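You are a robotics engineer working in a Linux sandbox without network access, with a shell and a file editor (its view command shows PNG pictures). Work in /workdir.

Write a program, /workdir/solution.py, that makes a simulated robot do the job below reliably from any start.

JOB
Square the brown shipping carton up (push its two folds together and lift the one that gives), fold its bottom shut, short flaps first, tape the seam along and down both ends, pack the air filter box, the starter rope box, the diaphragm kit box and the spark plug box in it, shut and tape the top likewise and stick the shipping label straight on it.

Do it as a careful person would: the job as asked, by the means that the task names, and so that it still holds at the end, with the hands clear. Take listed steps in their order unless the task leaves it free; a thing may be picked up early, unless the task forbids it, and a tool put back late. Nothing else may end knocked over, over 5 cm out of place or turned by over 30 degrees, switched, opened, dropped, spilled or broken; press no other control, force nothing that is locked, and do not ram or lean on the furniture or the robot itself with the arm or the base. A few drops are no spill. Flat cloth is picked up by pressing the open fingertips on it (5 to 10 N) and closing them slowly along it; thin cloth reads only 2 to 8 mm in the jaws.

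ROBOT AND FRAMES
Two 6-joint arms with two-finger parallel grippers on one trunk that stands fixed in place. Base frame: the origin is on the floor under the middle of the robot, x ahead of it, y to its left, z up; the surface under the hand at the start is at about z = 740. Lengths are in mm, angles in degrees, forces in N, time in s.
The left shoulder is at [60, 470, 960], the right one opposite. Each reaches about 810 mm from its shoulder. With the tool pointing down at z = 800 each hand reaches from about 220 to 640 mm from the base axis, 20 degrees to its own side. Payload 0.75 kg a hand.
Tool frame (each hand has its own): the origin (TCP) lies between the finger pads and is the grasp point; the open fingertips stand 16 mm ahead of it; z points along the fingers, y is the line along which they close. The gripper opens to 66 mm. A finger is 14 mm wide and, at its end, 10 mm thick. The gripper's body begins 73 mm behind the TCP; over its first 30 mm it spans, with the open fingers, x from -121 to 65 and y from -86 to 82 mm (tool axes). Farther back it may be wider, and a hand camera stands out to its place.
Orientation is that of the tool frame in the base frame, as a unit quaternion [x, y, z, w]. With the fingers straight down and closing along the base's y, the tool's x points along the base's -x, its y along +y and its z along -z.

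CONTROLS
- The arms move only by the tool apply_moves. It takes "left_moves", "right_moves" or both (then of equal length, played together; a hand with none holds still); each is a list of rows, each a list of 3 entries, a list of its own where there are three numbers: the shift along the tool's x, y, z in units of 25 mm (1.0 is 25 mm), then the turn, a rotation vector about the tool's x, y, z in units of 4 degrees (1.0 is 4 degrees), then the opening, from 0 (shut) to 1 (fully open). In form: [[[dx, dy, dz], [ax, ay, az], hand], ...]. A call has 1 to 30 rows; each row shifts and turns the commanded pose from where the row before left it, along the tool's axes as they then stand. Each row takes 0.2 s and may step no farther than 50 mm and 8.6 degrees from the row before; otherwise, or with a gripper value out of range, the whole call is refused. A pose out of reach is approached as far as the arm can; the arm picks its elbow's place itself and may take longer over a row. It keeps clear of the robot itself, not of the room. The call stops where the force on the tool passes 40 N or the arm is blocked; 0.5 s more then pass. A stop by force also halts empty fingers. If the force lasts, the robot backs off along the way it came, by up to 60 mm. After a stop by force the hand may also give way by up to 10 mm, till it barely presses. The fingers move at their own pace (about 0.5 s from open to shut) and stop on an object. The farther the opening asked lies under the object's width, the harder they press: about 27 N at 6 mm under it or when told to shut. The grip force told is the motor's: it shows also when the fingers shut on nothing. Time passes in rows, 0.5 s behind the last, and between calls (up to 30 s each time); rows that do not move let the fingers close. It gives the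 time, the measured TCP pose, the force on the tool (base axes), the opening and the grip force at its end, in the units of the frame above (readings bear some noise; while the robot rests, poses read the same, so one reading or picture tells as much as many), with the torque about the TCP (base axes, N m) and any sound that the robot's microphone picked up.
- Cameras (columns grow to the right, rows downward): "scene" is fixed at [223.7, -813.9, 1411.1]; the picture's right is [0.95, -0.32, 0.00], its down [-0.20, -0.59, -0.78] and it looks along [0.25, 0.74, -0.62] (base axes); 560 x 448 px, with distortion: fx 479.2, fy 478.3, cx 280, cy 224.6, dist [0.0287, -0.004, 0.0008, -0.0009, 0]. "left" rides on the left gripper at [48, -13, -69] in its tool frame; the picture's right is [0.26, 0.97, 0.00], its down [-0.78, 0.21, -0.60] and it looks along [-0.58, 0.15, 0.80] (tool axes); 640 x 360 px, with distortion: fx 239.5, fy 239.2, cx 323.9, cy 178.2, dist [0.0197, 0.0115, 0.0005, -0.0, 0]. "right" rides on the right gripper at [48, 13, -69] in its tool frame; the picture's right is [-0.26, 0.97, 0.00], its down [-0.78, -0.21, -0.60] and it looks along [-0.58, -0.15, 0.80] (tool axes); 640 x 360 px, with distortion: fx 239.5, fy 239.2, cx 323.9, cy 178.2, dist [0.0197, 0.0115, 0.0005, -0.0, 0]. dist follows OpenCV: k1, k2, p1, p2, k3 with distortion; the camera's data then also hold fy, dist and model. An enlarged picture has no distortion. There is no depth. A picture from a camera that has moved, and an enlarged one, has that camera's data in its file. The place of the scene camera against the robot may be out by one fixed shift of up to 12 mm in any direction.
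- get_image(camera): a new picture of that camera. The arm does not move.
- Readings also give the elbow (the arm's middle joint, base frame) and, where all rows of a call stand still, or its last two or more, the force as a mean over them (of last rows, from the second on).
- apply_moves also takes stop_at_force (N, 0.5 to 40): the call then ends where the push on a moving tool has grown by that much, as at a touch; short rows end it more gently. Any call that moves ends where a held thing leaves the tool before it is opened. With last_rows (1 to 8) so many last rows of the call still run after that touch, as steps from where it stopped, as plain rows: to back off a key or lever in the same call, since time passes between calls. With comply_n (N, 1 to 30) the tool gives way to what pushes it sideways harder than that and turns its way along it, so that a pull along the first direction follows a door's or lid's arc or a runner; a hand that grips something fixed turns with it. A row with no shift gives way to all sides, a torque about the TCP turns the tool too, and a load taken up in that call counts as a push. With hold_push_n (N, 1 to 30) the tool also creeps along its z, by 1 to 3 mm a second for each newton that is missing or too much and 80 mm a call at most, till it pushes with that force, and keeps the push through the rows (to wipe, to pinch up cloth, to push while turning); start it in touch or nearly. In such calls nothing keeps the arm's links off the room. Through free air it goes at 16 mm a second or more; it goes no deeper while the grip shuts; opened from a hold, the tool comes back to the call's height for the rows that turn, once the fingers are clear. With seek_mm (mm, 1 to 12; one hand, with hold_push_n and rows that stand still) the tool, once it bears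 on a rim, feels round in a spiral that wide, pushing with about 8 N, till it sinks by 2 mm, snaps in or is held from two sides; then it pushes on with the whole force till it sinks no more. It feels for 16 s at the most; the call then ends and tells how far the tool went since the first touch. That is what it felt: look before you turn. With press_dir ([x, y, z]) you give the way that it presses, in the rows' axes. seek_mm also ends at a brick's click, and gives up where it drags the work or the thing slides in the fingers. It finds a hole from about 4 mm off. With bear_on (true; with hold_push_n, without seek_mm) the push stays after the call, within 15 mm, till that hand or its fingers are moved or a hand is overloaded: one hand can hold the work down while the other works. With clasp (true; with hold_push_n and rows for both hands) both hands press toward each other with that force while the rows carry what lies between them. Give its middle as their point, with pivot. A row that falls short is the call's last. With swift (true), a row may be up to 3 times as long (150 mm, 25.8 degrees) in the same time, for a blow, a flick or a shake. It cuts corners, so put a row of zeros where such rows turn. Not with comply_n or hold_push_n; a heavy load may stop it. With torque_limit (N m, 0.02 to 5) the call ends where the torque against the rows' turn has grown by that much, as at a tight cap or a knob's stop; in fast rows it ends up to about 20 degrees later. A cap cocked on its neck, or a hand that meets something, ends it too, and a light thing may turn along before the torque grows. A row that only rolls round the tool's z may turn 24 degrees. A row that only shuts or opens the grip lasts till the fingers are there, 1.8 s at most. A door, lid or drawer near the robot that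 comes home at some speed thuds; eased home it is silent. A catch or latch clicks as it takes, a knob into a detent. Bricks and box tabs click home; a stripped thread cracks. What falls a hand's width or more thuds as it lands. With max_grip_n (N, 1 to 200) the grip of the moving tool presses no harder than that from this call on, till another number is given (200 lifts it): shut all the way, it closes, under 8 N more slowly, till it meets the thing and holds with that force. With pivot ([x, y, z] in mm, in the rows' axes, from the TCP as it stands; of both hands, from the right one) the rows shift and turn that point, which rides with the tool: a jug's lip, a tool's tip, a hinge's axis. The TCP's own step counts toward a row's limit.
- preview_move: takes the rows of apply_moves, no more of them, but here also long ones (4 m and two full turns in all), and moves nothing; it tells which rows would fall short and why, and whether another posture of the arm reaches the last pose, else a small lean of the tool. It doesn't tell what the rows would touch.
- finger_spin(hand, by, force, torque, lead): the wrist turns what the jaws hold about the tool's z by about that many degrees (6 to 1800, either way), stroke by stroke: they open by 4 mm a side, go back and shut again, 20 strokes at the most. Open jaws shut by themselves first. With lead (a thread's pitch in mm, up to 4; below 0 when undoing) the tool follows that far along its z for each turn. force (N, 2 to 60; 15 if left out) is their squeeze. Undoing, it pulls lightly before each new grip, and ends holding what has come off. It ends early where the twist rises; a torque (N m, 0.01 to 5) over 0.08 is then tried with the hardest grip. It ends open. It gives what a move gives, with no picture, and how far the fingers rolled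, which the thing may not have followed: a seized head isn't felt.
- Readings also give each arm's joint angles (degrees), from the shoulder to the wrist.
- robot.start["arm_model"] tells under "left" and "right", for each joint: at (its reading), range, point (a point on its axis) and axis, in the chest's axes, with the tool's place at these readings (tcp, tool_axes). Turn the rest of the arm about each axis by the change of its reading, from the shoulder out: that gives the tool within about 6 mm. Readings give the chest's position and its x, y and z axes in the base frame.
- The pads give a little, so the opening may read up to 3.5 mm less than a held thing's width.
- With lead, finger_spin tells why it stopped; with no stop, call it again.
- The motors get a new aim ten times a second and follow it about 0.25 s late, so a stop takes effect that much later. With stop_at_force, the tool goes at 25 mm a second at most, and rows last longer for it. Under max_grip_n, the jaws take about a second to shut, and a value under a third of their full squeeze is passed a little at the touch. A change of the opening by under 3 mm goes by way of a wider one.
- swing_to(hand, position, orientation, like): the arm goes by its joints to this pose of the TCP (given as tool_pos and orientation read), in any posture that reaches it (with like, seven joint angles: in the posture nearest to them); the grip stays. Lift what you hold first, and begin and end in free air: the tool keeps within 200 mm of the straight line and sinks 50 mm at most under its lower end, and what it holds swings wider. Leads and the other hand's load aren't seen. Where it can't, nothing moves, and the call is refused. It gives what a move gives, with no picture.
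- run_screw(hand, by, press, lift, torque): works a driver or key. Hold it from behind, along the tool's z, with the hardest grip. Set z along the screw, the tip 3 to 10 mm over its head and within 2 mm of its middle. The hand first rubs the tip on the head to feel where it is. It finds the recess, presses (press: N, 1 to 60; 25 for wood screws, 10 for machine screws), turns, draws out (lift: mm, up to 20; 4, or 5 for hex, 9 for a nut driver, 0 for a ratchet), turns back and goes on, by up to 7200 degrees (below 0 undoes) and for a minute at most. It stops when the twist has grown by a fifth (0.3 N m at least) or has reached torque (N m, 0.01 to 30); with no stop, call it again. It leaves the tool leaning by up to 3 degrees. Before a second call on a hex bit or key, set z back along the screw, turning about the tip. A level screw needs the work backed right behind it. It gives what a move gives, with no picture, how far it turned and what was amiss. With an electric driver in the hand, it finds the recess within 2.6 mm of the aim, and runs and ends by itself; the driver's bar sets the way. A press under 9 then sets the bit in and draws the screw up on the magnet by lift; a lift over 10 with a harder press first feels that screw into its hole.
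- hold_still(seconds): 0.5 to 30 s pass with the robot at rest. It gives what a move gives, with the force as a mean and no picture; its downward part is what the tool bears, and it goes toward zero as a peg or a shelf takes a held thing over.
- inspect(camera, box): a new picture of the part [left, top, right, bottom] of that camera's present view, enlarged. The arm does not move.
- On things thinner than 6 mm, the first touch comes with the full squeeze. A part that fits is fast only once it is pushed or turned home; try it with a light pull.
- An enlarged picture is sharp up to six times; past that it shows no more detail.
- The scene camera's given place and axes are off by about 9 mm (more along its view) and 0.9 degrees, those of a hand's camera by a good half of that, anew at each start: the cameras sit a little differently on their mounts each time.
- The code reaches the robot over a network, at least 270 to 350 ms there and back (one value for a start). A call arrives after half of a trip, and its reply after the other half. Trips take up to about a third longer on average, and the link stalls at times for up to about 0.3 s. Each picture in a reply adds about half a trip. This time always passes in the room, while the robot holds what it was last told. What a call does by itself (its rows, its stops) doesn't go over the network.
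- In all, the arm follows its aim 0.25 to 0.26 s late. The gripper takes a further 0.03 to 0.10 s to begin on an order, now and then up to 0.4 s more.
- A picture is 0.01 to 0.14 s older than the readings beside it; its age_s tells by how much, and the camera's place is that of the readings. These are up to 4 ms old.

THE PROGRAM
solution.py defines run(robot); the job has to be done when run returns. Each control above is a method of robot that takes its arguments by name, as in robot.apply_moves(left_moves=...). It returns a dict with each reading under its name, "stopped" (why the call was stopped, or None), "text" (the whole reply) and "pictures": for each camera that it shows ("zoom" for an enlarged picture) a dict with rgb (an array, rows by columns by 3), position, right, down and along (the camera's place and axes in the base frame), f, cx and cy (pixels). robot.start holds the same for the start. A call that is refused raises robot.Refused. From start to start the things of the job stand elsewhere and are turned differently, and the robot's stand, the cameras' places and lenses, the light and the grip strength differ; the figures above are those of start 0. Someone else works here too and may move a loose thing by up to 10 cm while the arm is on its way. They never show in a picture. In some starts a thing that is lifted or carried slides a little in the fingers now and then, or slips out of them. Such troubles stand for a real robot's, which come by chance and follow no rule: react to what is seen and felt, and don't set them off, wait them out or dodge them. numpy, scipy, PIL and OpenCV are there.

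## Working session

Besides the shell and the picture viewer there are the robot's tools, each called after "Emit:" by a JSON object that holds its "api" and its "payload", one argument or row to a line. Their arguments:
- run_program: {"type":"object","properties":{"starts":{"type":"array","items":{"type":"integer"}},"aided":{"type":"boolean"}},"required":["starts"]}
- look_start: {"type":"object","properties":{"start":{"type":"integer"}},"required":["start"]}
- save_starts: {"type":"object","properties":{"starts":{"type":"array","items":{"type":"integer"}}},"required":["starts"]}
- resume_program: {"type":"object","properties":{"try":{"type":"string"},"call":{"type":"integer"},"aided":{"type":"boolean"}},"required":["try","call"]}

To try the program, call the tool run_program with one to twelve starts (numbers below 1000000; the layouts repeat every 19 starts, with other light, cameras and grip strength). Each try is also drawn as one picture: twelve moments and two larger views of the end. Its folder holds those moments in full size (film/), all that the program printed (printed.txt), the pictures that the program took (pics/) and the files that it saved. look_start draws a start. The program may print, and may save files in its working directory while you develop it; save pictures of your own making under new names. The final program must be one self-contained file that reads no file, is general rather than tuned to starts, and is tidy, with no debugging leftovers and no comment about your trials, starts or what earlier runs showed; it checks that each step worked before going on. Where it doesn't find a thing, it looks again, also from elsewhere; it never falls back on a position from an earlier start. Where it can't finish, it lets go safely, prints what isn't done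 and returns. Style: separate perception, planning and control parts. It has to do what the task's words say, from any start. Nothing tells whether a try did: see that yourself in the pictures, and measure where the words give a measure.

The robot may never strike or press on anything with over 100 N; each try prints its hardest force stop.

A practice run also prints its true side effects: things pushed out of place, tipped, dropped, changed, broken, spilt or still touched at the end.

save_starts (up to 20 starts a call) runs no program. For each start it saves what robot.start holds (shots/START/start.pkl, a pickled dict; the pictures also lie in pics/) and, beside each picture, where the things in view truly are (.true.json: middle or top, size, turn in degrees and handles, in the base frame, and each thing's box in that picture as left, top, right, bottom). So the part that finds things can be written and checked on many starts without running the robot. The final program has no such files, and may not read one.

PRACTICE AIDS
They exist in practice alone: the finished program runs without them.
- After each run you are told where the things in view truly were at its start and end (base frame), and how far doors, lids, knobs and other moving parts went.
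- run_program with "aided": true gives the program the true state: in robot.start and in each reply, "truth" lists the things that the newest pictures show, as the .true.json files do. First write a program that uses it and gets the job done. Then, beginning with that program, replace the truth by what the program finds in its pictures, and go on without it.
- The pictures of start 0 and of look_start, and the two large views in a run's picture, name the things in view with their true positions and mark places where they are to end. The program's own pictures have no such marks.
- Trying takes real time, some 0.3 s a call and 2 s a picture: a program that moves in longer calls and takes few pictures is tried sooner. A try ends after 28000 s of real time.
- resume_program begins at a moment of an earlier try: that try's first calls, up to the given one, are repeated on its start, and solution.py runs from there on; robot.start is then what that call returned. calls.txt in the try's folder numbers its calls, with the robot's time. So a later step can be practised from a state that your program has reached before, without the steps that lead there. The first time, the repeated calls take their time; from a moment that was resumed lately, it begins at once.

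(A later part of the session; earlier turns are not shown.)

```bash
cd /workdir; cat src/f_job.py; cat dev/h.py dev/aid.py dev/dry.py dev/lay.py dev/t_p.py; cat tools/build.sh
```

```text
# ======================================================================================
# The job's steps
# ======================================================================================

CLASP_FORCE, FOLD_FORCE, HOLD_FORCE, WALL_FORCE, SEAM_FORCE = 12.0, 5.0, 16.0, 6.0, 8.0


class Job:
    """What is known of the things, and the steps that are done with them."""

    def __init__(self, rig):
        self.rig = rig
        self.carton = self.gun = self.gun_home = self.gun_in_hand = self.label = self.board = None
        self.boxes = {}

    # ---- Getting about ----

    def space(self, *without, arms=True):
        """The free space, leaving out the named things."""
        blocks = {name: [(pose, BOXES[name])] for name, pose in self.boxes.items()}
        if self.carton:
            blocks["carton"] = list(self.carton.panels().values())
        if self.gun:
            blocks["gun"] = [(self.gun @ pose, half) for pose, half in GUN_BLOCKS]
        if self.label:
            blocks["feeder"] = [(self.label @ Pose(FEEDER), FEEDER_HALF), (self.label, LABEL_HALF)]
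        if self.board:
            blocks["board"] = [self.board]
        return Space([block for name in blocks if name not in without for block in blocks[name]],
                     self.rig.arms.values() if arms else ())

    def go(self, hand, goal, opening=None, like=UPRIGHT_WRIST):
        """Takes a hand through free space to a pose or a posture."""
        arm = self.rig.arms[hand]
        posture = arm.solve(goal, like) if isinstance(goal, Pose) else goal
        if posture is None:
            raise Failure(f"the {hand} hand cannot reach {goal.pos.round()}")
        track = route(arm, posture, self.space(), opening=max(arm.opening, opening or 0))
        if track is None:
            raise Failure(f"the {hand} hand has no free way to {arm.pose_at(posture).pos.round()}")
        arm.trim = np.zeros(6)
        self.rig.travel(hand, track, opening)

    def rest(self, *hands):
        for hand in hands:
            self.go(hand, rest_posture(hand))

    def holds(self, hand, width):
        return -4.5 < self.rig.arms[hand].width - width < 3

    # ---- Carrying the carton ----

    def carry(self, x, y, yaw, roll):
        """Clasps the carton by its end walls and sets it down at that place, rolled so."""
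        rig, carton = self.rig, self.carton
        goal = Carton.resting(x, y, yaw, roll, carton.flaps)
        path = carry_path(carton, goal.pose)
        plans = {hand: plan_clasp(rig.arms[hand], carton, path, self.space("carton", arms=False)) for hand in HANDS}
        if None in plans.values():
            raise Failure("the hands cannot carry the carton to its place")

        def stations(poses, back=0.0, force=0.0):
            return {hand: [(pose @ hold.shifted(-back * SIDE[hand] * X), SIDE[hand] * force * pose.rot[:, 0]) for pose in poses]
                    for hand, (hold, _) in plans.items()}

        for hand, (_, posture) in plans.items():
            self.go(hand, posture, CLASP_OPENING)
        rig.settle(*HANDS)
        rig.move(**stations([carton.pose], 2), step=10)
        rig.move(**stations([carton.pose] * 2, 0, CLASP_FORCE))
        self.note("clasp", rig.left.aim, rig.right.aim, np.linalg.norm(rig.left.touch - rig.right.touch))
        rig.move(**stations(path, 0, CLASP_FORCE))
        self.note("carried", np.linalg.norm(rig.left.touch - rig.right.touch))
        self.carton = carton.moved(goal.pose)
        rig.move(**stations([goal.pose], 2))
        rig.move(**stations([goal.pose], 30), step=10)

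    # ---- Flaps ----

    def shut_short_flaps(self):
        """Both hands fold the short flaps; the left one stays and holds them."""
        rig, at = self.rig, self.carton.standing
        self.go("left", at @ folding_left(-18).shifted(35 * UP), FULL_OPENING)
        self.go("right", at @ folding_right(-18).shifted(35 * UP), 0)
        rig.settle(*HANDS)
        angles = range(-18, 103, 10)
        rig.move(left=[at @ folding_left(a) for a in angles], right=[at @ folding_right(a) for a in angles], step=12)
        rig.move(left=[at @ holding_short(18)], step=5)
        rig.move(right=[at @ folding_right(102).shifted(by) for by in (vec(20, 0, 20), vec(110, 0, 70))], step=15)
        self.carton.set_upper(left=100.0, right=100.0)

    def shut_long_flaps(self):
        """The right hand folds the near flap, then the left the far one, and it stays and holds both."""
        rig, at, flaps = self.rig, self.carton.standing, self.carton.upper_flaps()

        def stroke(folding, out, first, force):
            pushes = [(a, min(1, (a - first) / 15) * (-out * cosd(a - 10) - UP * sind(a - 10))) for a in np.linspace(first, 90, 14)]
            return ([(at @ folding(a), FOLD_FORCE * at.rot @ way) for a, way in pushes] + [(at @ folding(90), -force * UP)])

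        first = min(self.carton.flaps[flaps["near"]], 0) - 18
        self.go("right", at @ folding_near(first).shifted(-25 * Y), FULL_OPENING, vec(70, 30, 70, -39, 70, 0))
        rig.move(right=stroke(folding_near, -Y, first, 12), step=12)
        self.carton.set_upper(left=90.0, right=90.0, near=90.0)
        self.note("near")
        first = min(self.carton.flaps[flaps["far"]], 0) - 18
        rig.move(left=[at @ holding_short(-20), at @ holding_short(-70).shifted(-40 * X), at @ holding_short(-100).shifted(-90 * X)], step=15)
        rig.move(left=[at @ folding_far(first).shifted(vec(-40, 10, 60)), at @ folding_far(first).shifted(vec(-40, 10, 0))],
                 openings={"left": STRADDLE})
        rig.move(left=stroke(folding_far, Y, first, HOLD_FORCE), step=12)
        self.carton.set_upper(far=90.0)
        rig.move(right=[at @ folding_near(90).shifted(by) for by in (vec(0, -10, 10), vec(0, -50, 60))], step=15)

    def spread_long_flaps(self):
        """Bends both long flaps outward, so that a hand can reach into the carton."""
        rig, at = self.rig, self.carton.standing
        for hand in HANDS:
            self.go(hand, at @ spreading(hand, 15).shifted(50 * UP), 0)
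        rig.settle(*HANDS)
        angles = [*range(15, -91, -10), -80, -60, -40]
        rig.move(**{hand: [at @ spreading(hand, a) for a in angles] for hand in HANDS}, step=12)
        rig.move(**{hand: [at @ spreading(hand, -15).shifted(50 * UP)] for hand in HANDS})
        self.carton.set_upper(near=-45.0, far=-45.0)

    # ---- Tape ----

    def take_gun(self):
        rig, arm = self.rig, self.rig.right
        grip = self.gun @ GUN_GRIP
        self.go("right", grip.advanced(-70), FULL_OPENING)
        rig.settle("right")
        rig.move(right=[grip], step=15)
        rig.grip("right", 0, rows=5)
        if not self.holds("right", 2 * HANDLE_HALF[1]):
            raise Failure("the tape gun's handle was missed")
        self.gun_in_hand, self.gun_home, self.gun = GUN_GRIP.inv(), self.gun, None
        arm.contact, arm.load = self.gun_in_hand @ ROLLER, self.gun_in_hand @ gun_points()
        arm.weight = self.gun_in_hand @ GUN_MASS_CENTRE, GUN_WEIGHT
        rig.move(right=[grip.shifted(30 * UP)], step=10)
        rig.move(right=[grip.shifted(110 * UP)])

    def put_gun_back(self):
        rig, arm = self.rig, self.rig.right
        place = self.gun_home @ self.gun_in_hand.inv()
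        self.go("right", place.shifted(90 * UP))
        rig.settle("right")
        rig.move(right=[place.shifted(15 * UP)])
        rig.move(right=[place], step=4)
        arm.contact, arm.load, arm.weight = TIP * UP, (), None
        self.gun, self.gun_in_hand = self.gun_home, None
        rig.grip("right", 50)
        rig.move(right=[place.advanced(-70)])

    def tape_seam(self):
        """Rolls one strip up the right wall, along the seam and down the left wall, and cuts it."""
        rig, arm, at = self.rig, self.rig.right, self.carton.standing
        plan = plan_taping(arm, at, self.gun_in_hand)
        if plan is None:
            raise Failure("the tape gun cannot reach round the carton")
        first, (skew, last) = FIRST_TILT, plan
        print('plan', plan)

        def key(x, z, tilt, skew=0.0, push=np.zeros(3)):
            return at @ gun_at(x, z, tilt, skew) @ self.gun_in_hand.inv(), at.rot @ push

        def roller():
            return at.inv() @ arm.touch

        side, lid = ROLLER_SIDE, ROLLER_LID
        low, press = LID - TAPE_LEG, -WALL_FORCE * X
        self.go("right", key(side + 30, low + 25, first, skew)[0], like=TAPING_START)
        rig.move(right=[key(side + 18, low, first, skew)])
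        rig.settle("right")
        self.note("ready", roller())
        rig.move(right=[key(side, low, first, skew), key(side, low, first, skew, press)], step=5)
        wall = roller()[0]
        self.note("wall", roller(), arm.width)
        rig.move(right=[key(wall, low, first, skew, press), key(wall, LID - 5, first, skew, press)], step=6)
        self.note("up", roller(), arm.width)
        press = -SEAM_FORCE * UP
        rig.move(right=[key(side, LID, first, skew, -1.5 * X), key(side - 4, lid + 6, first + 5, skew), key(END - 15, lid + 3, -8, skew / 2)], step=6)
        self.note("over", roller(), arm.width)
        rig.move(right=[key(END - 17, lid - 3, -8, skew / 2), key(END - 22, lid - 3, -8, skew / 2, press)], step=6)
        top = roller()[2]
        self.note("top", roller(), arm.width)
        rig.move(right=[key(END - 24, top, -8, skew / 2, press), key(30, top, 0, 0, press)], step=8)
        assert roller()[0] < 80
        self.note("hold", roller(), arm.width)
        rig.move(left=[at @ folding_far(90).shifted(15 * UP), at @ holding_aside().shifted(20 * UP)], openings={"left": 0})
        rig.move(left=[(at @ holding_aside(), -4 * UP), (at @ holding_aside(), -HOLD_FORCE * UP)], step=6)
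        self.note("aside", roller(), arm.width)
        rig.move(right=[key(-END + 35, top, 22, 0, press)], step=8)
        self.note("far end", roller(), arm.width)
        top = roller()[2]
        rig.move(right=[key(-END, top, 32, 0, press), key(-side + 2, top - 2, last - 8, 0, press / 3), key(-side, top - 16, last - 2)], step=6, turn=4)
        self.note("over", roller(), arm.width)
        press = WALL_FORCE * X
        rig.move(right=[key(-side + 6, top - 18, last), key(-side + 8, top - 18, last, 0, press)], step=6)
        self.note("left wall", roller(), arm.width)
        wall, low = roller()[0] - 4, top - ROLLER_RADIUS - TAPE_LEG
        rig.move(right=[key(wall, top - 20, last, 0, press), key(wall, low, last, 0, press)], step=6, partly=True)
        self.note("leg", roller(), arm.width)
        rig.move(right=[arm.goal, arm.goal.shifted(at.rot @ (-10 * X))], step=4, partly=True)
        rig.move(left=[at @ holding_aside().shifted(by) for by in (vec(0, 0, 0), vec(0, 8, 10), vec(-15, 45, 45))], step=12)
        self.rest("left")
        self.note("off", roller())
        way = [arm.aim] + gun_exit(arm.aim)
        rig.play({"right": [q for a, b in zip(way, way[1:]) for q in joint_line("right", a, b, step=25)]})

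    # ---- Boxes ----

    def take_box(self, hand, name, grip):
        rig, arm = self.rig, self.rig.arms[hand]
        pose = self.boxes[name] @ grip
        self.go(hand, pose.shifted(55 * UP), FULL_OPENING)
        rig.settle(hand)
        rig.move(**{hand: [pose]}, step=15)
        rig.grip(hand, 0)
        if not self.holds(hand, 2 * BOXES[name][1]):
            raise Failure(f"the {name} was missed")
        del self.boxes[name]
        arm.load = grip.inv() @ corners(BOXES[name])
        rig.move(**{hand: [pose.shifted(55 * UP)]})

    def pack_box(self, name):
        rig, arm, at = self.rig, self.rig.left, self.carton.standing
        drop = at @ packing_pose(name)
        over = Pose((*drop.pos[:2], at.pos[2] + 165), drop.rot)
        grips = [box_grip(name, turned, shift=10) for turned in (0, 180)]
        end = arm.solve(over, UPRIGHT_WRIST)
        reachable = [(grip, arm.solve(self.boxes[name] @ grip, UPRIGHT_WRIST, 5)) for grip in grips]
        grip = min((pair for pair in reachable if pair[1] is not None), key=lambda pair: np.abs(pair[1] - end).sum())[0]
        self.take_box("left", name, grip)
        self.note("taken", arm.width, arm.force)
        self.go("left", over)
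        rig.move(left=[drop.shifted(45 * UP)])
        rig.settle("left")
        rig.move(left=[drop], step=10)
        self.note("down", arm.pose.pos - drop.pos, arm.width)
        rig.grip("left", FULL_OPENING)
        arm.load = ()
        rig.move(left=[over.shifted(-15 * UP)])
"""development harness"""
import pickle,os,sys,time,glob
import numpy as np
np.set_printoptions(precision=1,suppress=True,linewidth=200)
import lib
from lib import *
DRY=False
class Counted:
    def __init__(s,robot,n=0):
        s._r=robot; s.heard=[]; s.n=n; s.start=robot.start; s.Refused=robot.Refused; s.truth={}; s._t(robot.start); s.log=open('log.txt','a')
    def _t(s,r):
        for t in r.get('truth',[]) or []: s.truth[t['name'].replace('brown shipping carton ','').replace('brown shipping ','')]=t
        s.fresh={t['name'].replace('brown shipping carton ','').replace('brown shipping ','') for t in r.get('truth',[]) or []}
    def __getattr__(s,k):
        f=getattr(s._r,k)
        def g(**kw):
            s.n+=1; r=f(**kw); s._t(r)
            if 'left_tool_pos' in r:
                o={a:b for a,b in kw.items() if not a.endswith('_moves')}
                s.log.write(f"#{s.n} {k} {o} rows={[len(kw[a]) for a in kw if a.endswith('_moves')]} t={r['t']} L{r['left_tool_pos']} F{r['left_contact_force']} w{r['left_width']} R{r['right_tool_pos']} F{r['right_contact_force']} w{r['right_width']} stop={r['stopped']}\n")
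                extra=[l for l in r['text'].split('\n') if not l.startswith(('left_','right_','chest','t:','truth')) and l.strip() and 'joints allow' not in l]
                if any('out of reach' in l for l in extra): print('SHORT',s.n,[l for l in extra if 'out of reach' in l][0][-110:])
                s.heard+=[f'{s.n}:'+l[7:] for l in extra if l.startswith('heard')]
                if extra: s.log.write('   '+' | '.join(extra)[:600]+'\n')
            else: s.log.write(f"#{s.n} {k} {kw}\n")
            s.log.flush()
            return r
        return g
def checkpoint(rig,name,**state):
    rig.wait(0.5); rb=rig.robot; rig.robot=None; rep=rig.reply; rig.reply=None
    pickle.dump(dict(rig=rig,n=rb.n,t=rep['t'],state=state,truth=rb.truth),open(f'ck_{name}.pkl','wb')); rig.robot=rb; rig.reply=rep
    print('CK',name,os.path.basename(os.getcwd()),'call',rb.n,'t',rep['t'])
def begin(robot,name='*'):
    """fresh rig, or that of the checkpoint that matches the resumed moment"""
    if robot.start['t']<0.01: return Rig(Counted(robot)),None
    st=os.path.basename(os.getcwd()).split('_')[1]
    for f in sorted(glob.glob(f'/workdir/runs/*_{st}*/ck_{name}.pkl'),reverse=True):
        d=pickle.load(open(f,'rb'))
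        if abs(d['t']-robot.start['t'])<40 and all(np.abs(d['rig'].arms[h].read.pos-robot.start[h+'_tool_pos']).max()<4.0 for h in HANDS):
            rig=d['rig']
            for a in rig.arms.values():
                for k,v in vars(Arm(a.hand,robot.start)).items(): a.__dict__.setdefault(k,v)
                if a.push is None: a.push=np.zeros(3)
            rig.sounds=[]
            rig.robot=Counted(robot,d['n']); rig.robot.truth={**d['truth'],**rig.robot.truth}; rig.take(robot.start); print('resumed',f[14:]); return rig,d['state']
    raise SystemExit(f"no checkpoint at t={robot.start['t']}")
def keep(name,view,rig=None):
    sm=view.smooth; view.smooth=None; view.__dict__.pop("masks",None)
    if rig: view.truth={k:rig.robot.truth[k] for k in rig.robot.fresh}
    pickle.dump(view,open(name+'.view','wb')); view.smooth=sm; return view
def load(f):
    v=pickle.load(open(f,'rb')); v.smooth=cv2.GaussianBlur(v.rgb.astype(np.float32),(0,0),0.6); return v
def show(rig,tag='',hs=HANDS):
    for h in hs:
        a=rig.arms[h]; print(f"{tag} t={rig.reply['t']} {h[0]} p{a.pose.pos} d{a.pose.pos-a.goal.pos} r{rotvec_of(a.pose.rot@a.goal.rot.T)} F{a.force} w{a.width}",rig.reply['stopped'] or '')
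def angles(rig):
    T=rig.robot.truth; o=[]
    for k in ('right wall','left wall','back wall'):
        if k in rig.robot.fresh: o.append(f"{k[0]}W={T[k]['now']:.0f}")
    for e in ('bottom','top'):
        o.append(e[0].upper()+'['+' '.join(f"{s[0]}{T[f'{s} {e} flap']['now']:.0f}" for s in ('left','right','front','back') if f'{s} {e} flap' in rig.robot.fresh)+']')
    c=T.get('carton')
    if c: o.append(f"c{[int(v) for v in c['centre']]} y{c['yaw']:.0f} t{c['tilt']}"+('' if 'carton' in rig.robot.fresh else '?'))
    return ' '.join(o)
def zoom(rig,hand,v,p,half=53):
    c=v.project(p); c=np.clip(c,(half,half*9/16),(640-half,360-half*9/16)); return rig.look(hand,[c[0]-half,c[1]-half*9/16,c[0]+half,c[1]+half*9/16])
def gun_truth(rig):
    g=rig.robot.truth['red tape gun']; return g
def true_carton(rig,look=True):
    """carton from truth: any walls in view"""
    if look: rig.look('scene')
    T=rig.robot.truth; fr=rig.robot.fresh; pts=[]
    names={'front':'carton','left':'left wall','right':'right wall','back':'back wall'}
    th=[(180-T[n]['now'] if w=='back' else T[n]['now']) for w,n in names.items() if n in fr and w!='front']
    flaps={(w,e):T[f'{w} {en} flap']['now'] for w in WALLS for e,en in((BOTTOM,'bottom'),(TOP,'top')) if f'{w} {en} flap' in T}
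    c=Carton(Pose(),np.mean(th) if th else 90,flaps); Pn=c.panels()
    for w,n in names.items():
        if n in fr: pts.append((Pn[w][0].pos,T[n]['centre']))
        for e,en in((BOTTOM,'bottom'),(TOP,'top')):
            n=f'{w} {en} flap'
            if n in fr: pts+= [(Pn[w,e][0].pos,T[n]['centre']),(c.flap(w,e).pos,T[n]['pivot'])]
    A,B=np.array(pts,float).transpose(1,0,2); R=Rotation.align_vectors(B-B.mean(0),A-A.mean(0))[0].as_matrix()
    c.pose=Pose(B.mean(0)-R@A.mean(0),R); c.rms=np.abs(c.pose@A-B).max(); return c
def tell(c):
    R=c.pose.rot; return f"K{c.pose.pos.round().astype(int)} y{c.pose.yaw:.0f} Z{np.round(R[:2,2]*57.3).astype(int)} c{c.corner:.0f} "+' '.join(f"{'BT'[e>0]}[{' '.join(f'{c.flaps[w,e]:.0f}' for w in WALLS)}]" for e in(BOTTOM,TOP))
def heard(rig):
    h,rig.robot.heard=rig.robot.heard,[]; return ' '.join(h)
def cal14():
    d=pickle.load(open('/workdir/runs/056_start14/ck_lspot.pkl','rb')); C={h:d['rig'].arms[h].calibration for h in HANDS}; V={}
    for f in glob.glob('/workdir/runs/008_start14/*.view'):
        v=load(f); v.pose=C[v.hand].camera(v.told,v.read,v.joints); V[os.path.basename(f)[:-5]]=v
    return V
def dots(im,v,pts,col=(255,255,0),s=1):
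    for p in v.project(np.reshape(pts,(-1,3))):
        if np.abs(p).max()<3000: cv2.circle(im,tuple(((p+.5)*s).astype(int).tolist()),1,col,-1)
def edges_of(pose,half,n=12):
    c=corners(np.asarray(half,float)); return pose@np.concatenate([np.linspace(c[i],c[i^k],n) for i in range(8) for k in(1,2,4) if i<i^k])
def sheet(ims,cols,size=None):
    if size: ims=[cv2.resize(i,size,interpolation=cv2.INTER_AREA) for i in ims]
    ims=list(ims)+[ims[0]*0]*(-len(ims)%cols); cv2.imwrite('/workdir/v/a.png',cv2.vconcat([cv2.hconcat(ims[k:k+cols]) for k in range(0,len(ims),cols)]))
from h import *
import h
class Aided(Job):
    quiet=False
    def note(s,tag,*a):
        if s.quiet: return
        r=s.rig
        if h.DRY: return print(tag,r.left.aim.round(),r.right.aim.round())
        c=true_carton(r)
        if s.gun_in_hand and 'red tape gun' in r.robot.fresh:
            g=r.robot.truth['red tape gun']; G=r.right.pose@s.gun_in_hand; v=np.subtract(g['handles'][0],g['centre']); z=G.rot[:,2]-unit(v)*(unit(v)@G.rot[:,2])
            T=Pose(g['centre'],axes_from(z,x=-v)@rot_z(-bearing(-HANDLE))); S=c.standing.inv()
            return print(tag,*[np.round(x,1) for x in a],'true',(S@(T@ROLLER)).round(),'grip off',(S.rot@(T@GUN_GRIP.pos-G@GUN_GRIP.pos)).round(),'tw',(S.rot@rotvec_of(T.rot@G.rot.T)).round(1),tell(c)[:30],r.right.force.round(),heard(r))
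        print(tag,*[np.round(x,1) if not isinstance(x,tuple) else x for x in a],'|',tell(c),r.left.force.round(),r.right.force.round(),heard(r))
    def see_carton(s,*a,**k):
        if not h.DRY: s.carton=true_carton(s.rig)
    def holds(s,hand,w): return h.DRY or super().holds(hand,w)
    def from_truth(s):
        T=s.rig.robot.truth
        for n in BOXES:
            if n in T: s.boxes[n]=on_table(*T[n]['centre'][:2],T[n]['yaw'],TABLE+BOXES[n][2])
        t=T['shipping label']; s.label=on_table(*t['centre'][:2],t['yaw'],LABEL_LEVEL)
        t=T['red tape gun']; s.gun=on_table(*t['centre'][:2],t['yaw'],GUN_LEVEL)
def save(job,name):
    checkpoint(job.rig,name,job={k:v for k,v in vars(job).items() if k!='rig'})
def resume(robot,name,cls=Aided):
    rig,st=begin(robot,name); job=cls(rig)
    if st and 'job' in st: vars(job).update(st['job'])
    return job,rig
"""kinematic dry run: python3 dry.py RUNDIR CKNAME"""
import sys,os,runpy,collections
from h import *
import h
class Mock:
    class Refused(Exception): pass
    def __init__(s,rig,t,truth):
        s.cmd={k:rig.arms[k].ordered for k in HANDS}; s.q={k:rig.arms[k].joints for k in HANDS}; s.w={k:rig.arms[k].width for k in HANDS}; s.t=t
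        s.pic=pickle.load(open('/workdir/shots/14/start.pkl','rb'))['pictures']; s.truth=list(truth.values()); s.start=s.reply()
        for k in HANDS: s.start[k+'_tool_pos']=rig.arms[k].read.pos.tolist()
    def reply(s):
        r=dict(t=round(s.t,1),stopped=None,text='',truth=s.truth)
        for k in HANDS:
            q=inverse(k,s.cmd[k],s.q[k],-1); assert q is not None,(k,s.cmd[k].pos); s.q[k]=q
            elbow,wrist,tool=arm_points(k,q)
            q=q-SAG*sum(joint_torques(k,q,p,w*UP)*(np.arange(6)<c) for p,w,c in((elbow,.8,2),(wrist,1,3),(tool.pos,.7,6))); p=forward(k,q)
            r.update({k+'_tool_pos':p.pos.round(1).tolist(),k+'_orientation':Rotation.from_matrix(p.rot).as_quat(),k+'_joint angles':np.insert(q,2,0),k+'_contact_force':[0,0,0],k+'_moment':[0,0,0],k+'_width':s.w[k],k+'_finger_force':0})
        return r
    def apply_moves(s,**kw):
        for k in HANDS:
            for d,a,g in kw.get(k+'_moves',[]): s.cmd[k]=s.cmd[k]@Pose(np.array(d)*25,rot_of(np.array(a)*4)); s.w[k]=g*66; s.reply()
        s.t+=.8+.2*max(len(kw.get(k+'_moves',[])) for k in HANDS); return s.reply()
    def swing_to(s,hand,position,orientation,like): s.cmd[hand]=Pose(position,Rotation.from_quat(orientation).as_matrix()); s.q[hand]=np.delete(like,2); s.t+=1.5; return s.reply()
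    def hold_still(s,seconds): s.t+=seconds; return s.reply()
    def preview_move(s,**kw): return dict(text='')
    def get_image(s,camera): return dict(pictures={camera:s.pic[camera]},truth=s.truth)
    def inspect(s,camera,box): return s.get_image(camera)
run,name=sys.argv[1:3]; d=pickle.load(open(f'/workdir/runs/{run}/ck_{name}.pkl','rb'))
w='/tmp/dry/000_'+run.split('_')[1]; os.makedirs(w,exist_ok=True); os.chdir(w); h.DRY=True; STIFFNESS[:]=1e6
m=Mock(d['rig'],d['t'],d['truth']); runpy.run_path('/workdir/solution.py')['run'](m); print('dry ok, t',round(m.t-d['t']),'call',d['n'])
import json,glob,cv2,numpy as np
from lib import *
def things(k):
    T={}
    for f in glob.glob(f'/workdir/shots/{k}/pics/*.true.json'):
        for t in json.load(open(f))['things']: T[t['name'].replace('brown shipping carton ','').replace('brown shipping ','')]=t
    return T
if __name__=='__main__':
    S=0.33; W,H=int(1150*S),int(800*S); im=np.full((H*5,W*4,3),255,np.uint8)
    for k in range(19):
        T=things(k); o=np.array([(k%4)*W,(k//4)*H])
        def px(p): p=np.atleast_2d(p); return (np.c_[(520-p[:,1]),(900-p[:,0])]*S+o).astype(np.int32)
        def rect(P,x0,x1,y0,y1,c,fill=True):
            q=px(P@np.array([(x0,y0,0),(x1,y0,0),(x1,y1,0),(x0,y1,0)])); (cv2.fillPoly(im,[q],c) if fill else cv2.polylines(im,[q],True,c))
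        for x in range(200,900,100): cv2.line(im,tuple(px((x,520))[0]),tuple(px((x,-620))[0]),(225,225,225) if x!=400 else (160,160,160))
        for y in range(-600,600,100): cv2.line(im,tuple(px((150,y))[0]),tuple(px((850,y))[0]),(225,225,225) if y else (160,160,160))
        for n,c in (('carton',(120,170,210)),('air filter box',(200,90,30)),('starter rope box',(40,140,40)),('diaphragm kit box',(40,40,200)),('spark plug box',(0,200,230)),('shipping label',(90,90,90)),('red tape gun',(0,90,255)),('carton leaflet',(200,0,200))):
            if n not in T: continue
            t=T[n]; P=on_table(*t['centre'][:2],t['yaw']); s=t['size']
            if n=='carton': rect(P,-110,260,-127,127,c); rect(P,-110,110,-51,51,(0,0,0),False)
            elif n=='shipping label': rect(P,-60,60,-33,85,c); rect(P,-38,38,-57,57,(200,200,200))
            else: rect(P,-s[0]/2,s[0]/2,-s[1]/2,s[1]/2,c,n not in('red tape gun','carton leaflet'))
        cv2.putText(im,str(k),tuple(o+(5,20)),0,.6,(0,0,0),2)
        print(k,{n[:6]:[int(v) for v in T[n]['centre'][:2]]+[int(T[n]['yaw'])] for n in ('carton','shipping label','red tape gun','carton leaflet') if n in T})
    cv2.imwrite('/workdir/v/a.png',im)
from h import *
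from lay import things
V=cal14(); T=things(14); V.update({f[8:11]+f[f.rindex('/'):-5]:load(f) for f in ['../runs/053_start14/lab0.view','../runs/053_start14/lab1.view','../runs/020_start14/above.view','../runs/037_start14/top.view']})
def err(P,t,per=180): return '-' if P is None else f"{P.pos[0]-t['centre'][0]:.0f},{P.pos[1]-t['centre'][1]:.0f},{wrap(P.yaw-t['yaw'],per):.0f}"
t0=time.time()
for k,v in sorted(V.items()):
    print(f'{k:10s}',*[f"{err(find_box(v,n,lambda p:TABLE),T[n]):12s}" for n in BOXES],f"{err(find_label(v),T['shipping label']):12s}",err(find_gun(v),T['red tape gun'],360))
print(time.time()-t0)
for f in ('037_start14/top','051_start14/v1','053_start14/v1','058_start14/done','051_start14/pair','053_start14/lab0'):
    v=load(f'../runs/{f}.view')
    if not hasattr(v,'truth'): continue
    class R: pass
    r=R(); r.robot=R(); r.robot.truth=v.truth; r.robot.fresh=set(v.truth); c=true_carton(r,False); c0=pickle.load(open('../runs/'+{'037':'038_start14/ck_gun2','051':'051_start14/ck_'+('packed3' if 'pair' in f else 'taped2')}.get(f[:3],'053_start14/ck_taped3')+'.pkl','rb'))['state']['job']['carton']
    print(f,tell(c)[:22],end=' ')
    for d in((8,-8,3),(70,-60,15)):
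        t0=time.time(); g=find_carton([v],Carton.resting(c.pose.pos[0]+d[0],c.pose.pos[1]+d[1],c.pose.yaw+d[2],c.roll,c0.flaps,c0.corner)); print('|',g and tell(g)[:36],round(time.time()-t0,1),end='')
    print()
#!/bin/bash
cd /workdir; cat src/[a-z]_*.py > dev/lib.py
```

```bash
cd /workdir; ls runs | tr '\n' ' '; for r in 008 028 056 058; do echo "--- $r"; cat runs/${r}_start14/solution.py; done; cat dev/t_sq.py dev/t_box.py
```

```text
002_start1 003_start0 004_start14 005_start14 005_start6 006_start14 006_start15 007_start14 008_start14 009_start14 010_start14 011_start14 012_start14 013_start14 014_start14 015_start14 016_start14 017_start14 018_start14 019_start14 020_start14 021_start14 022_start14 023_start14 024_start14 025_start14 026_start14 027_start14 028_start14 029_start14 030_start14 031_start14 032_start14 033_start14 034_start14 035_start14 036_start14 037_start14 038_start14 039_start14 040_start14 041_start14 042_start14 043_start14 044_start14 045_start14 046_start14 047_start14 048_start14 049_start14 050_start14 051_start14 052_start14 053_start14 054_start14 055_start14 056_start14 057_start14 058_start14 --- 008
import sys; sys.path.insert(0,'/workdir/dev')
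from h import *
def go(rig,hand,q,floor=900,**kw):
    return rig.play({hand:overhead_track(rig.arms[hand],q,floor)},**kw)
def run(robot):
    rig,st=begin(robot)
    rig.play({h:overhead_track(rig.arms[h],rest_posture(h),960) for h in HANDS}); show(rig,'rest')
    a=rig.right; flat=None
    for az in (0,30,-30):
        m=vec(400,-70,TABLE); go(rig,'right',inverse('right',looking_at('right',m,420,bearing(m-shoulder('right'))+az,65)))
        flat=find_flat(keep('find',rig.look('right')))
        if flat: break
    print(flat.pos,flat.yaw); views=[]
    for h in ('right','left'):
        for q in calibration_postures(rig.arms[h],flat@(FLAT_MIDDLE,0,5)):
            go(rig,h,q,880); views.append(keep(f'c{len(views)}',rig.look(h))); print(rig.arms[h].error(),end='')
        go(rig,h,rest_posture(h),900)
    t=time.process_time(); arms,flat,fit=calibrate(views,flat); print('\n',time.process_time()-t,flat.pos,flat.yaw,np.array(fit))
    for h in HANDS: rig.arms[h].set_calibration(arms[h]); print(arms[h].values)
    rig.look('scene')
    checkpoint(rig,'cal',flat=flat)
    # gripper silhouette
    k=0
    for roll in (0,90):
        P=Pose((380,-60,900),POINTING_DOWN@rot_z(roll))
        go(rig,'right',rig.right.solve(P)); rig.settle('right'); show(rig,'sil',['right'])
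        go(rig,'left',rig.left.solve(looking_at('left',vec(380,-60,960),300,-90,5,0)))
        v=rig.look('left'); v.other=rig.right.pose; keep(f's{k}',v); k+=1
--- 028
import sys; sys.path.insert(0,'/workdir/dev')
from h import *
def run(robot):
    rig,st=begin(robot,'sq'); F=st['flat']; OP=45
    F=on_table(413,52,-90)
    E,U,T=vec(0,OP/2,TIP),vec(0,-OP/2-6,TIP),vec(0,0,TIP)
    def onwall(s,th,r,off): return vec(s*110+r*cosd(th)+s*off*sind(th),0,3.5+r*sind(th)-s*off*cosd(th))
    def L(th,back=0):
        p=np.interp(th,(0,16,55,135),(68,64,35,26)); R=axes_from((cosd(p),0,-sind(p)),x=(0,-1,0))
        return F@Pose(onwall(-1,th,np.interp(th,(55,135),(58,70)),3.5+back),R)@Pose(-U)
    def R(th,back=0,lean=25):
        lean=np.interp(th,(16,70),(lean,70)); Q=axes_from((-sind(lean),0,-cosd(lean)),x=(1,0,0))
        r=np.interp(th,(0,20,50),(152,152,138)); off=np.interp(th,(0,20,50,90,120),(2,4,7,5.5,4.5))
        return F@tip(onwall(1,th,r,off+back),Q)
    def squeeze(th,f,dl=0,dr=0):
        d=F.rot@unit((220+150*cosd(th),0,150*sind(th))); rig.left.push=(E if th<=55 else U,f*d*(1,1,0)-dl*UP); rig.right.push=(T,-f*d-dr*UP)
    def both(ths,back=0):
        rig.follow({'left':[L(t,back) for t in ths],'right':[R(t,back) for t in ths]})
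    rig.look('scene'); both([73])
    for dwell in (0,5,20):
        squeeze(125,4); both(list(range(75,126,5))); 
        if dwell: rig.wait(dwell)
        print(dwell,rig.left.force,rig.right.force,angles(rig)[:6],angles(rig)[-24:])
        rig.left.push=rig.right.push=None
        both(list(range(123,94,-3))); rig.follow({'left':[L(95,b) for b in np.arange(1,16)],'right':[R(95,b) for b in np.arange(1,16)*3]}); c=true_carton(rig); print('rest',tell(c))
        rig.wait(10); c=true_carton(rig); print('rest',tell(c))
        if dwell<20: F=on_table(413,rig.robot.truth['carton']['centre'][1],-90); both([80],3)
    checkpoint(rig,'sq2',flat=F)
    # flip
    def clasp(hand,K,back=0,at=35):
        s=SIDE[hand]; return K@tip((-s*(113.5+back),-at,0),axes_from((s,0,0),x=(0,1,0)))
    K=c.pose
    rig.move_both(clasp('left',K,25),clasp('right',K,25),openings={'left':40,'right':40}); rig.settle(*HANDS)
    rig.move_both(clasp('left',K,2),clasp('right',K,2),step=10)
    def press(K,f):
        for h in HANDS: rig.arms[h].push=(T,SIDE[h]*f*K.rot[:,0])
    press(K,12); rig.move_both(clasp('left',K),clasp('right',K)); print('clasp',tell(true_carton(rig)),rig.left.force,rig.right.force)
    G=Pose((420,10,740+127+2),rot_z(-90)@rot_x(180))
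    path=line(K,K.shifted(UP*85),G.shifted(UP*30),G.shifted(UP*8),step=20,turn=6)
    rig.follow({h:[clasp(h,k) for k in path] for h in HANDS}); print('air',tell(true_carton(rig)),rig.left.force,rig.right.force); show(rig)
    rig.move_both(clasp('left',G),clasp('right',G),step=4); print('down',tell(true_carton(rig)))
    press(G,0); rig.move_both(clasp('left',G,3),clasp('right',G,3)); rig.left.push=rig.right.push=None
    rig.move_both(clasp('left',G,30),clasp('right',G,30),step=10); print('free',tell(true_carton(rig)))
    checkpoint(rig,'up',flat=F)
--- 056
import sys; sys.path.insert(0,'/workdir/dev')
from aid import *
def lab(rig,tag):
    t=rig.robot.truth['shipping label']; print(tag,'shipping label' in rig.robot.fresh,t['centre'],t['size'],t['yaw'],t['tilt'],t['foot_top_z'],'w',rig.right.width,rig.right.force,heard(rig))
def run(robot):
    job,rig=resume(robot,'taped3'); job.quiet=True
    job.carry(400,100,-90,0); job.see_carton(); print(tell(job.carton)); job.rest('left','right'); save(job,'lspot')
    L=job.label; P=30; arm=rig.right
    z=Y*cosd(P)-UP*sind(P)
    best=[]
    for s in (1,-1):
        g=L@tip_at(vec(0,-33,0)-9*z,axes_from(z,x=s*X))
        for q in postures('right',g.advanced(-40)):
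            if joint_room(q)>5: best.append((job.space('feeder').clearance(arm,q,50),g,q)); print(s,q,best[-1][0])
    _,g,q=max(best,key=lambda b:min(b[0],30)-0.02*np.abs(b[2]-UPRIGHT_WRIST).sum())
    job.go('left',viewpoint(rig.left,L@vec(0,-30,20),260,-90,30,job.space()),66)
    job.go('right',g.advanced(-40),50,like=q); rig.settle('right')
    def see(tag):
        v=rig.look('left'); lab(rig,tag); zoom(rig,'left',v,arm.pose@vec(0,0,40),100)
    rig.move(right=[g],step=8); show(rig,'at',['right']); see('at')
    rig.grip('right',0,rows=5); see('shut')
    rig.move(right=[g.shifted(L.rot@vec(0,7,25))],step=5); see('half')
    rig.move(right=[g.shifted(L.rot@vec(0,13,50)),g.shifted(L.rot@vec(0,13,75))],step=5); see('peeled')
    rig.move(right=[g.shifted(L.rot@vec(0,-20,150))],step=10); see('up')
    job.g=g; save(job,'lheld')
--- 058
import sys; sys.path.insert(0,'/workdir/dev')
from aid import *
def run(robot):
    job,rig=resume(robot,'lheld'); job.quiet=True
    at=job.carton.standing; arm=rig.right; P=30; OFF=-22
    def lab(tag,cam='scene'):
        v=rig.look(cam); t=rig.robot.truth['shipping label']; print(tag,'shipping label' in rig.robot.fresh,at.inv()@t['centre'],round(t['yaw']-at.yaw),t['tilt'],t['foot_top_z'],'R',at.inv()@arm.pose.pos,'L',at.inv()@rig.left.touch,rig.left.force,rig.right.force,heard(rig))
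        c=v.project(at@vec(20,OFF,LID+10)); rig.look('scene',[c[0]-50,c[1]-40,c[0]+50,c[1]+40])
    s=np.sign((job.label.rot.T@job.g.rot)[0,0])
    def held(x,h,p=P): return at@Pose((x,OFF,LID+h),axes_from(-X*cosd(p)-UP*sind(p),x=s*Y))
    def wipe(x,h=0,y=0): return at@tip_at(vec(x,OFF+y,LID+2+h),leaning(X,25,X))
    F=-6*UP
    def dabs(xs): return [k for x in xs for k in(wipe(x,7),wipe(x,7),wipe(x),(wipe(x),F),(wipe(x),F),wipe(x),wipe(x,7))]
    arm.load=np.array([(x,y,z) for x in(-38,38) for y in(-25,25) for z in(0,100)])
    job.go('left',wipe(-130,70),40)
    job.go('right',held(35,100),like=arm.aim); rig.settle('right')
    rig.move(right=[held(35,66),held(47,45),held(56,18)],step=6); lab('low')
    rig.move(left=[wipe(-48,25)]); rig.settle('left')
    rig.move(left=dabs(range(-48,-5,11))+dabs([5])[:5]); lab('pressed')
    rig.grip('right',10,rows=3); lab('open')
    rig.move(right=[held(70,18),held(95,22)],step=5); lab('out')
    rig.move(right=[held(140,70)]); rig.move(left=dabs([5])[5:]+[wipe(10,20)]+dabs(range(16,53,9))); lab('wiped')
    rig.move(left=[wipe(40,30),wipe(-100,90)],step=10); arm.load=(); job.rest('left'); lab('done')
    job.go('right',viewpoint(arm,at@vec(0,OFF,LID),230,30,25,job.space()),66); v=keep('done',rig.look('right'),rig); zoom(rig,'right',v,at@vec(0,OFF,LID),110); print(tell(true_carton(rig)))
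from lay import *
from h import *
st=pickle.load(open('/workdir/shots/14/start.pkl','rb'))
class Rb: start=st
def layout(k):
    T=things(k); job=Job(Rig(Rb)); 
    c=T.get('carton',dict(centre=[430,10],yaw=-90)); flat=on_table(*c['centre'][:2],c['yaw'])
    t=T['shipping label']; job.label=on_table(*t['centre'][:2],t['yaw'],LABEL_LEVEL)
    t=T.get('red tape gun',dict(centre=[flat.pos[0]+44,flat.pos[1]-401],yaw=10)); job.gun=on_table(*t['centre'][:2],t['yaw'],GUN_LEVEL)
    job.boxes={n:on_table(*T[n]['centre'][:2],T[n]['yaw'],TABLE+BOXES[n][2]) for n in BOXES}
    for h in HANDS: job.rig.arms[h].aim=rest_posture(h)
    return job,flat
if __name__=='__main__':
  for k in range(19):
    job,flat=layout(k); A=job.rig.arms; sp=job.space(*BOXES,arms=False); t=time.time()
    r0=raising_room(A,flat,sp); P=plan_raising(A,flat,sp); t1=time.time()
    spot=plan_sealing(A,180,None,sp); c=Carton.lying(P,87); goal=carton_at(*spot,180,None); path=carry_path(c,goal.pose)
    pl=[plan_clasp(A[h],c,path,sp) for h in HANDS]; shape=c.moved(Pose()).rim()
    sl=[A[h].solve(f@sliding(h)) for h in HANDS for f in(flat,P)]
    print(k,flat.pos[:2],round(flat.yaw),round(r0),'->',P.pos[:2],round(P.yaw),round(raising_room(A,P,sp)),[q is not None and round(q[2]) for q in sl],spot,round(sp.off(goal.rim()).min()),'path',round(min(sp.off(p@shape).min() for p in path)),[p is not None for p in pl],plan_sealing(A,0,None,sp),round(t1-t,1),round(time.time()-t1,1))
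from lay import *
from h import *
st=pickle.load(open('/workdir/shots/14/start.pkl','rb')); A={h:Arm(h,st) for h in HANDS}
for k in range(19):
    T=things(k); o=[]
    for n in BOXES:
        P=on_table(*T[n]['centre'][:2],T[n]['yaw'],TABLE+BOXES[n][2]); best={}
        for h in HANDS:
            c=[]
            for turned in(0,180):
              for lean in range(-60,61,10):
                for tilt in range(-25,26,5):
                  for shift in(-15,0,15):
                    g=P@box_grip(n,turned,lean,tilt,shift); q=A[h].solve(g,UPRIGHT_WRIST,4)
                    if q is not None and q[2]>36 and abs(q[4])>12: c.append((abs(tilt)*4+abs(lean)+abs(shift)/5,lean,tilt,shift,round(A[h].strain(q),2)))
            if c: best[h]=min(c)
        if best.get('left',[99])[0]>3: o.append(f"{n[:3]}{P.pos[:2].astype(int)} "+' '.join(f"{h[0]}{[float(x) for x in b[1:]]}" for h,b in best.items()))
    print(k,' | '.join(o))
```

View /workdir/start0/pics/000_scene.png

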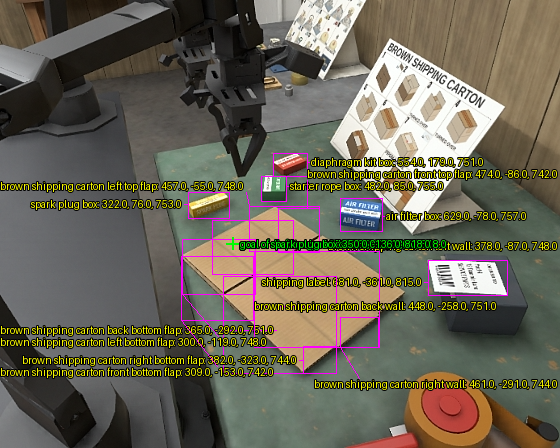

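```bash
cd /workdir/dev; python3 lay.py > /dev/null; python3 t_box.py; cat /workdir/runs/027_start14/solution.py | head -50
```

```text
0 air[629 -78] r[-10.0, 25.0, -15.0, 0.91]
1 sta[638  90] 
2 dia[619  77] l[-30.0, 15.0, 0.0, 0.9]
3 dia[494  47] l[0.0, -5.0, 0.0, 0.87] r[-20.0, 0.0, -15.0, 0.9]
4 sta[595 -95] r[0.0, -20.0, 0.0, 0.89] | spa[634 227] l[-20.0, 0.0, 0.0, 0.88]
5 dia[629 203] l[-20.0, 0.0, 0.0, 0.88]
6 dia[604 -34] 
7 sta[545  -1] l[-30.0, 0.0, 0.0, 0.9] r[-20.0, -15.0, -15.0, 0.9]
8 spa[590 161] l[-10.0, 0.0, -15.0, 0.87]
9 sta[639 -85] r[-50.0, 0.0, -15.0, 0.88] | spa[650  86] l[-40.0, 20.0, -15.0, 0.9]
10 
11 dia[668 229] l[-20.0, 0.0, 0.0, 0.89]
12 spa[628 107] l[-20.0, 0.0, -15.0, 0.9]
13 dia[670 168] 
14 dia[615 103] l[-30.0, 10.0, -15.0, 0.89]
15 sta[584  65] l[-20.0, 0.0, -15.0, 0.88]
16 sta[609  53] l[-10.0, -25.0, -15.0, 0.91]
17 dia[569 110] l[-10.0, 0.0, -15.0, 0.87] | spa[ 610 -111] r[0.0, -20.0, 0.0, 0.89]
18 sta[669 200] l[-30.0, 0.0, 0.0, 0.89]
import sys; sys.path.insert(0,'/workdir/dev')
from h import *
def run(robot):
    rig,st=begin(robot,'near2'); F=st['flat']; OP=45
    E,U,T=vec(0,OP/2,TIP),vec(0,-OP/2-6,TIP),vec(0,0,TIP)
    def onwall(s,th,r,off): return vec(s*110+r*cosd(th)+s*off*sind(th),0,3.5+r*sind(th)-s*off*cosd(th))
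    def L(th,back=0):
        p=np.interp(th,(0,16,55,135),(68,64,35,24)); R=axes_from((cosd(p),0,-sind(p)),x=(0,-1,0))
        if th<=55: return F@Pose((-112-back,0,np.interp(th,(16,55),(3,8))),R)@Pose(-E)
        return F@Pose(onwall(-1,th,np.interp(th,(55,135),(58,66)),3.5+back),R)@Pose(-U)
    def R(th,back=0,lean=25):
        lean=np.interp(th,(16,70),(lean,70)); Q=axes_from((-sind(lean),0,-cosd(lean)),x=(1,0,0))
        r=np.interp(th,(0,20,50),(152,152,138)); off=np.interp(th,(0,20,50,90,120),(2,4,7,5.5,4.5))
        return F@tip(onwall(1,th,r,off)+(back*vec(sind(th),0,-cosd(th)) if th>30 else vec(back,0,0)),Q)
    def squeeze(th,f,dl=0,dr=0):
        d=F.rot@unit((220+150*cosd(th),0,150*sind(th))); rig.left.push=(E if th<=55 else U,f*d*(1,1,0)-dl*UP); rig.right.push=(T,-f*d-dr*UP)
    def stt():
        a,b=F.inv()@(rig.left.pose@E),F.inv()@(rig.right.pose@T); return f"{a[[0,2]]}{b[[0,2]]} d{np.linalg.norm(a-b):.1f} {angles(rig)[:6]} {angles(rig)[-3:]}"
    rig.look('scene')
    for lean,f in ((25,12),(25,8),(18,16),(32,16),(25,18)):
        squeeze(0,0,4,3); rig.move_both(L(0,6),R(0,6,lean))
        squeeze(0,f/2,5,3); rig.move_both(L(0),R(0,0,lean)); squeeze(0,f,5,2); rig.play({h:[rig.arms[h].aim]*2 for h in HANDS}); s=stt()
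        squeeze(12,f,5); rig.move_both(L(12),R(12,0,lean),step=7); print(lean,f,s,'|',stt())
        if f==18: break
        squeeze(0,4,4); rig.move_both(L(0),R(2,0,lean),step=7)
    def both(ths,back=0):
        rig.follow({'left':[L(t,back) for t in ths],'right':[R(t,back) for t in ths]})
        print(ths[-1],F.inv()@(rig.left.pose@U),F.inv()@(rig.right.pose@T),rig.left.force,rig.right.force,angles(rig)[:6],angles(rig)[-24:])
    last=12
    for th,f,dl in ((20,14,5),(32,8,4),(44,5,2),(56,4,0),(88,4,0),(120,4,0)):
        squeeze(th,f,dl); both(list(range(last+4,th,4))+[th]); last=th
    for top in (120,130,140):
        squeeze(top,4)
        if top>120: both(list(range(70,top+1,5)))
        rig.left.push=rig.right.push=None
        both(list(range(top-5,69,-5))); c=true_carton(rig); print('rest',tell(c))
        if c.corner>87: break
    both([70],25)
    checkpoint(rig,'sq',flat=F)
```

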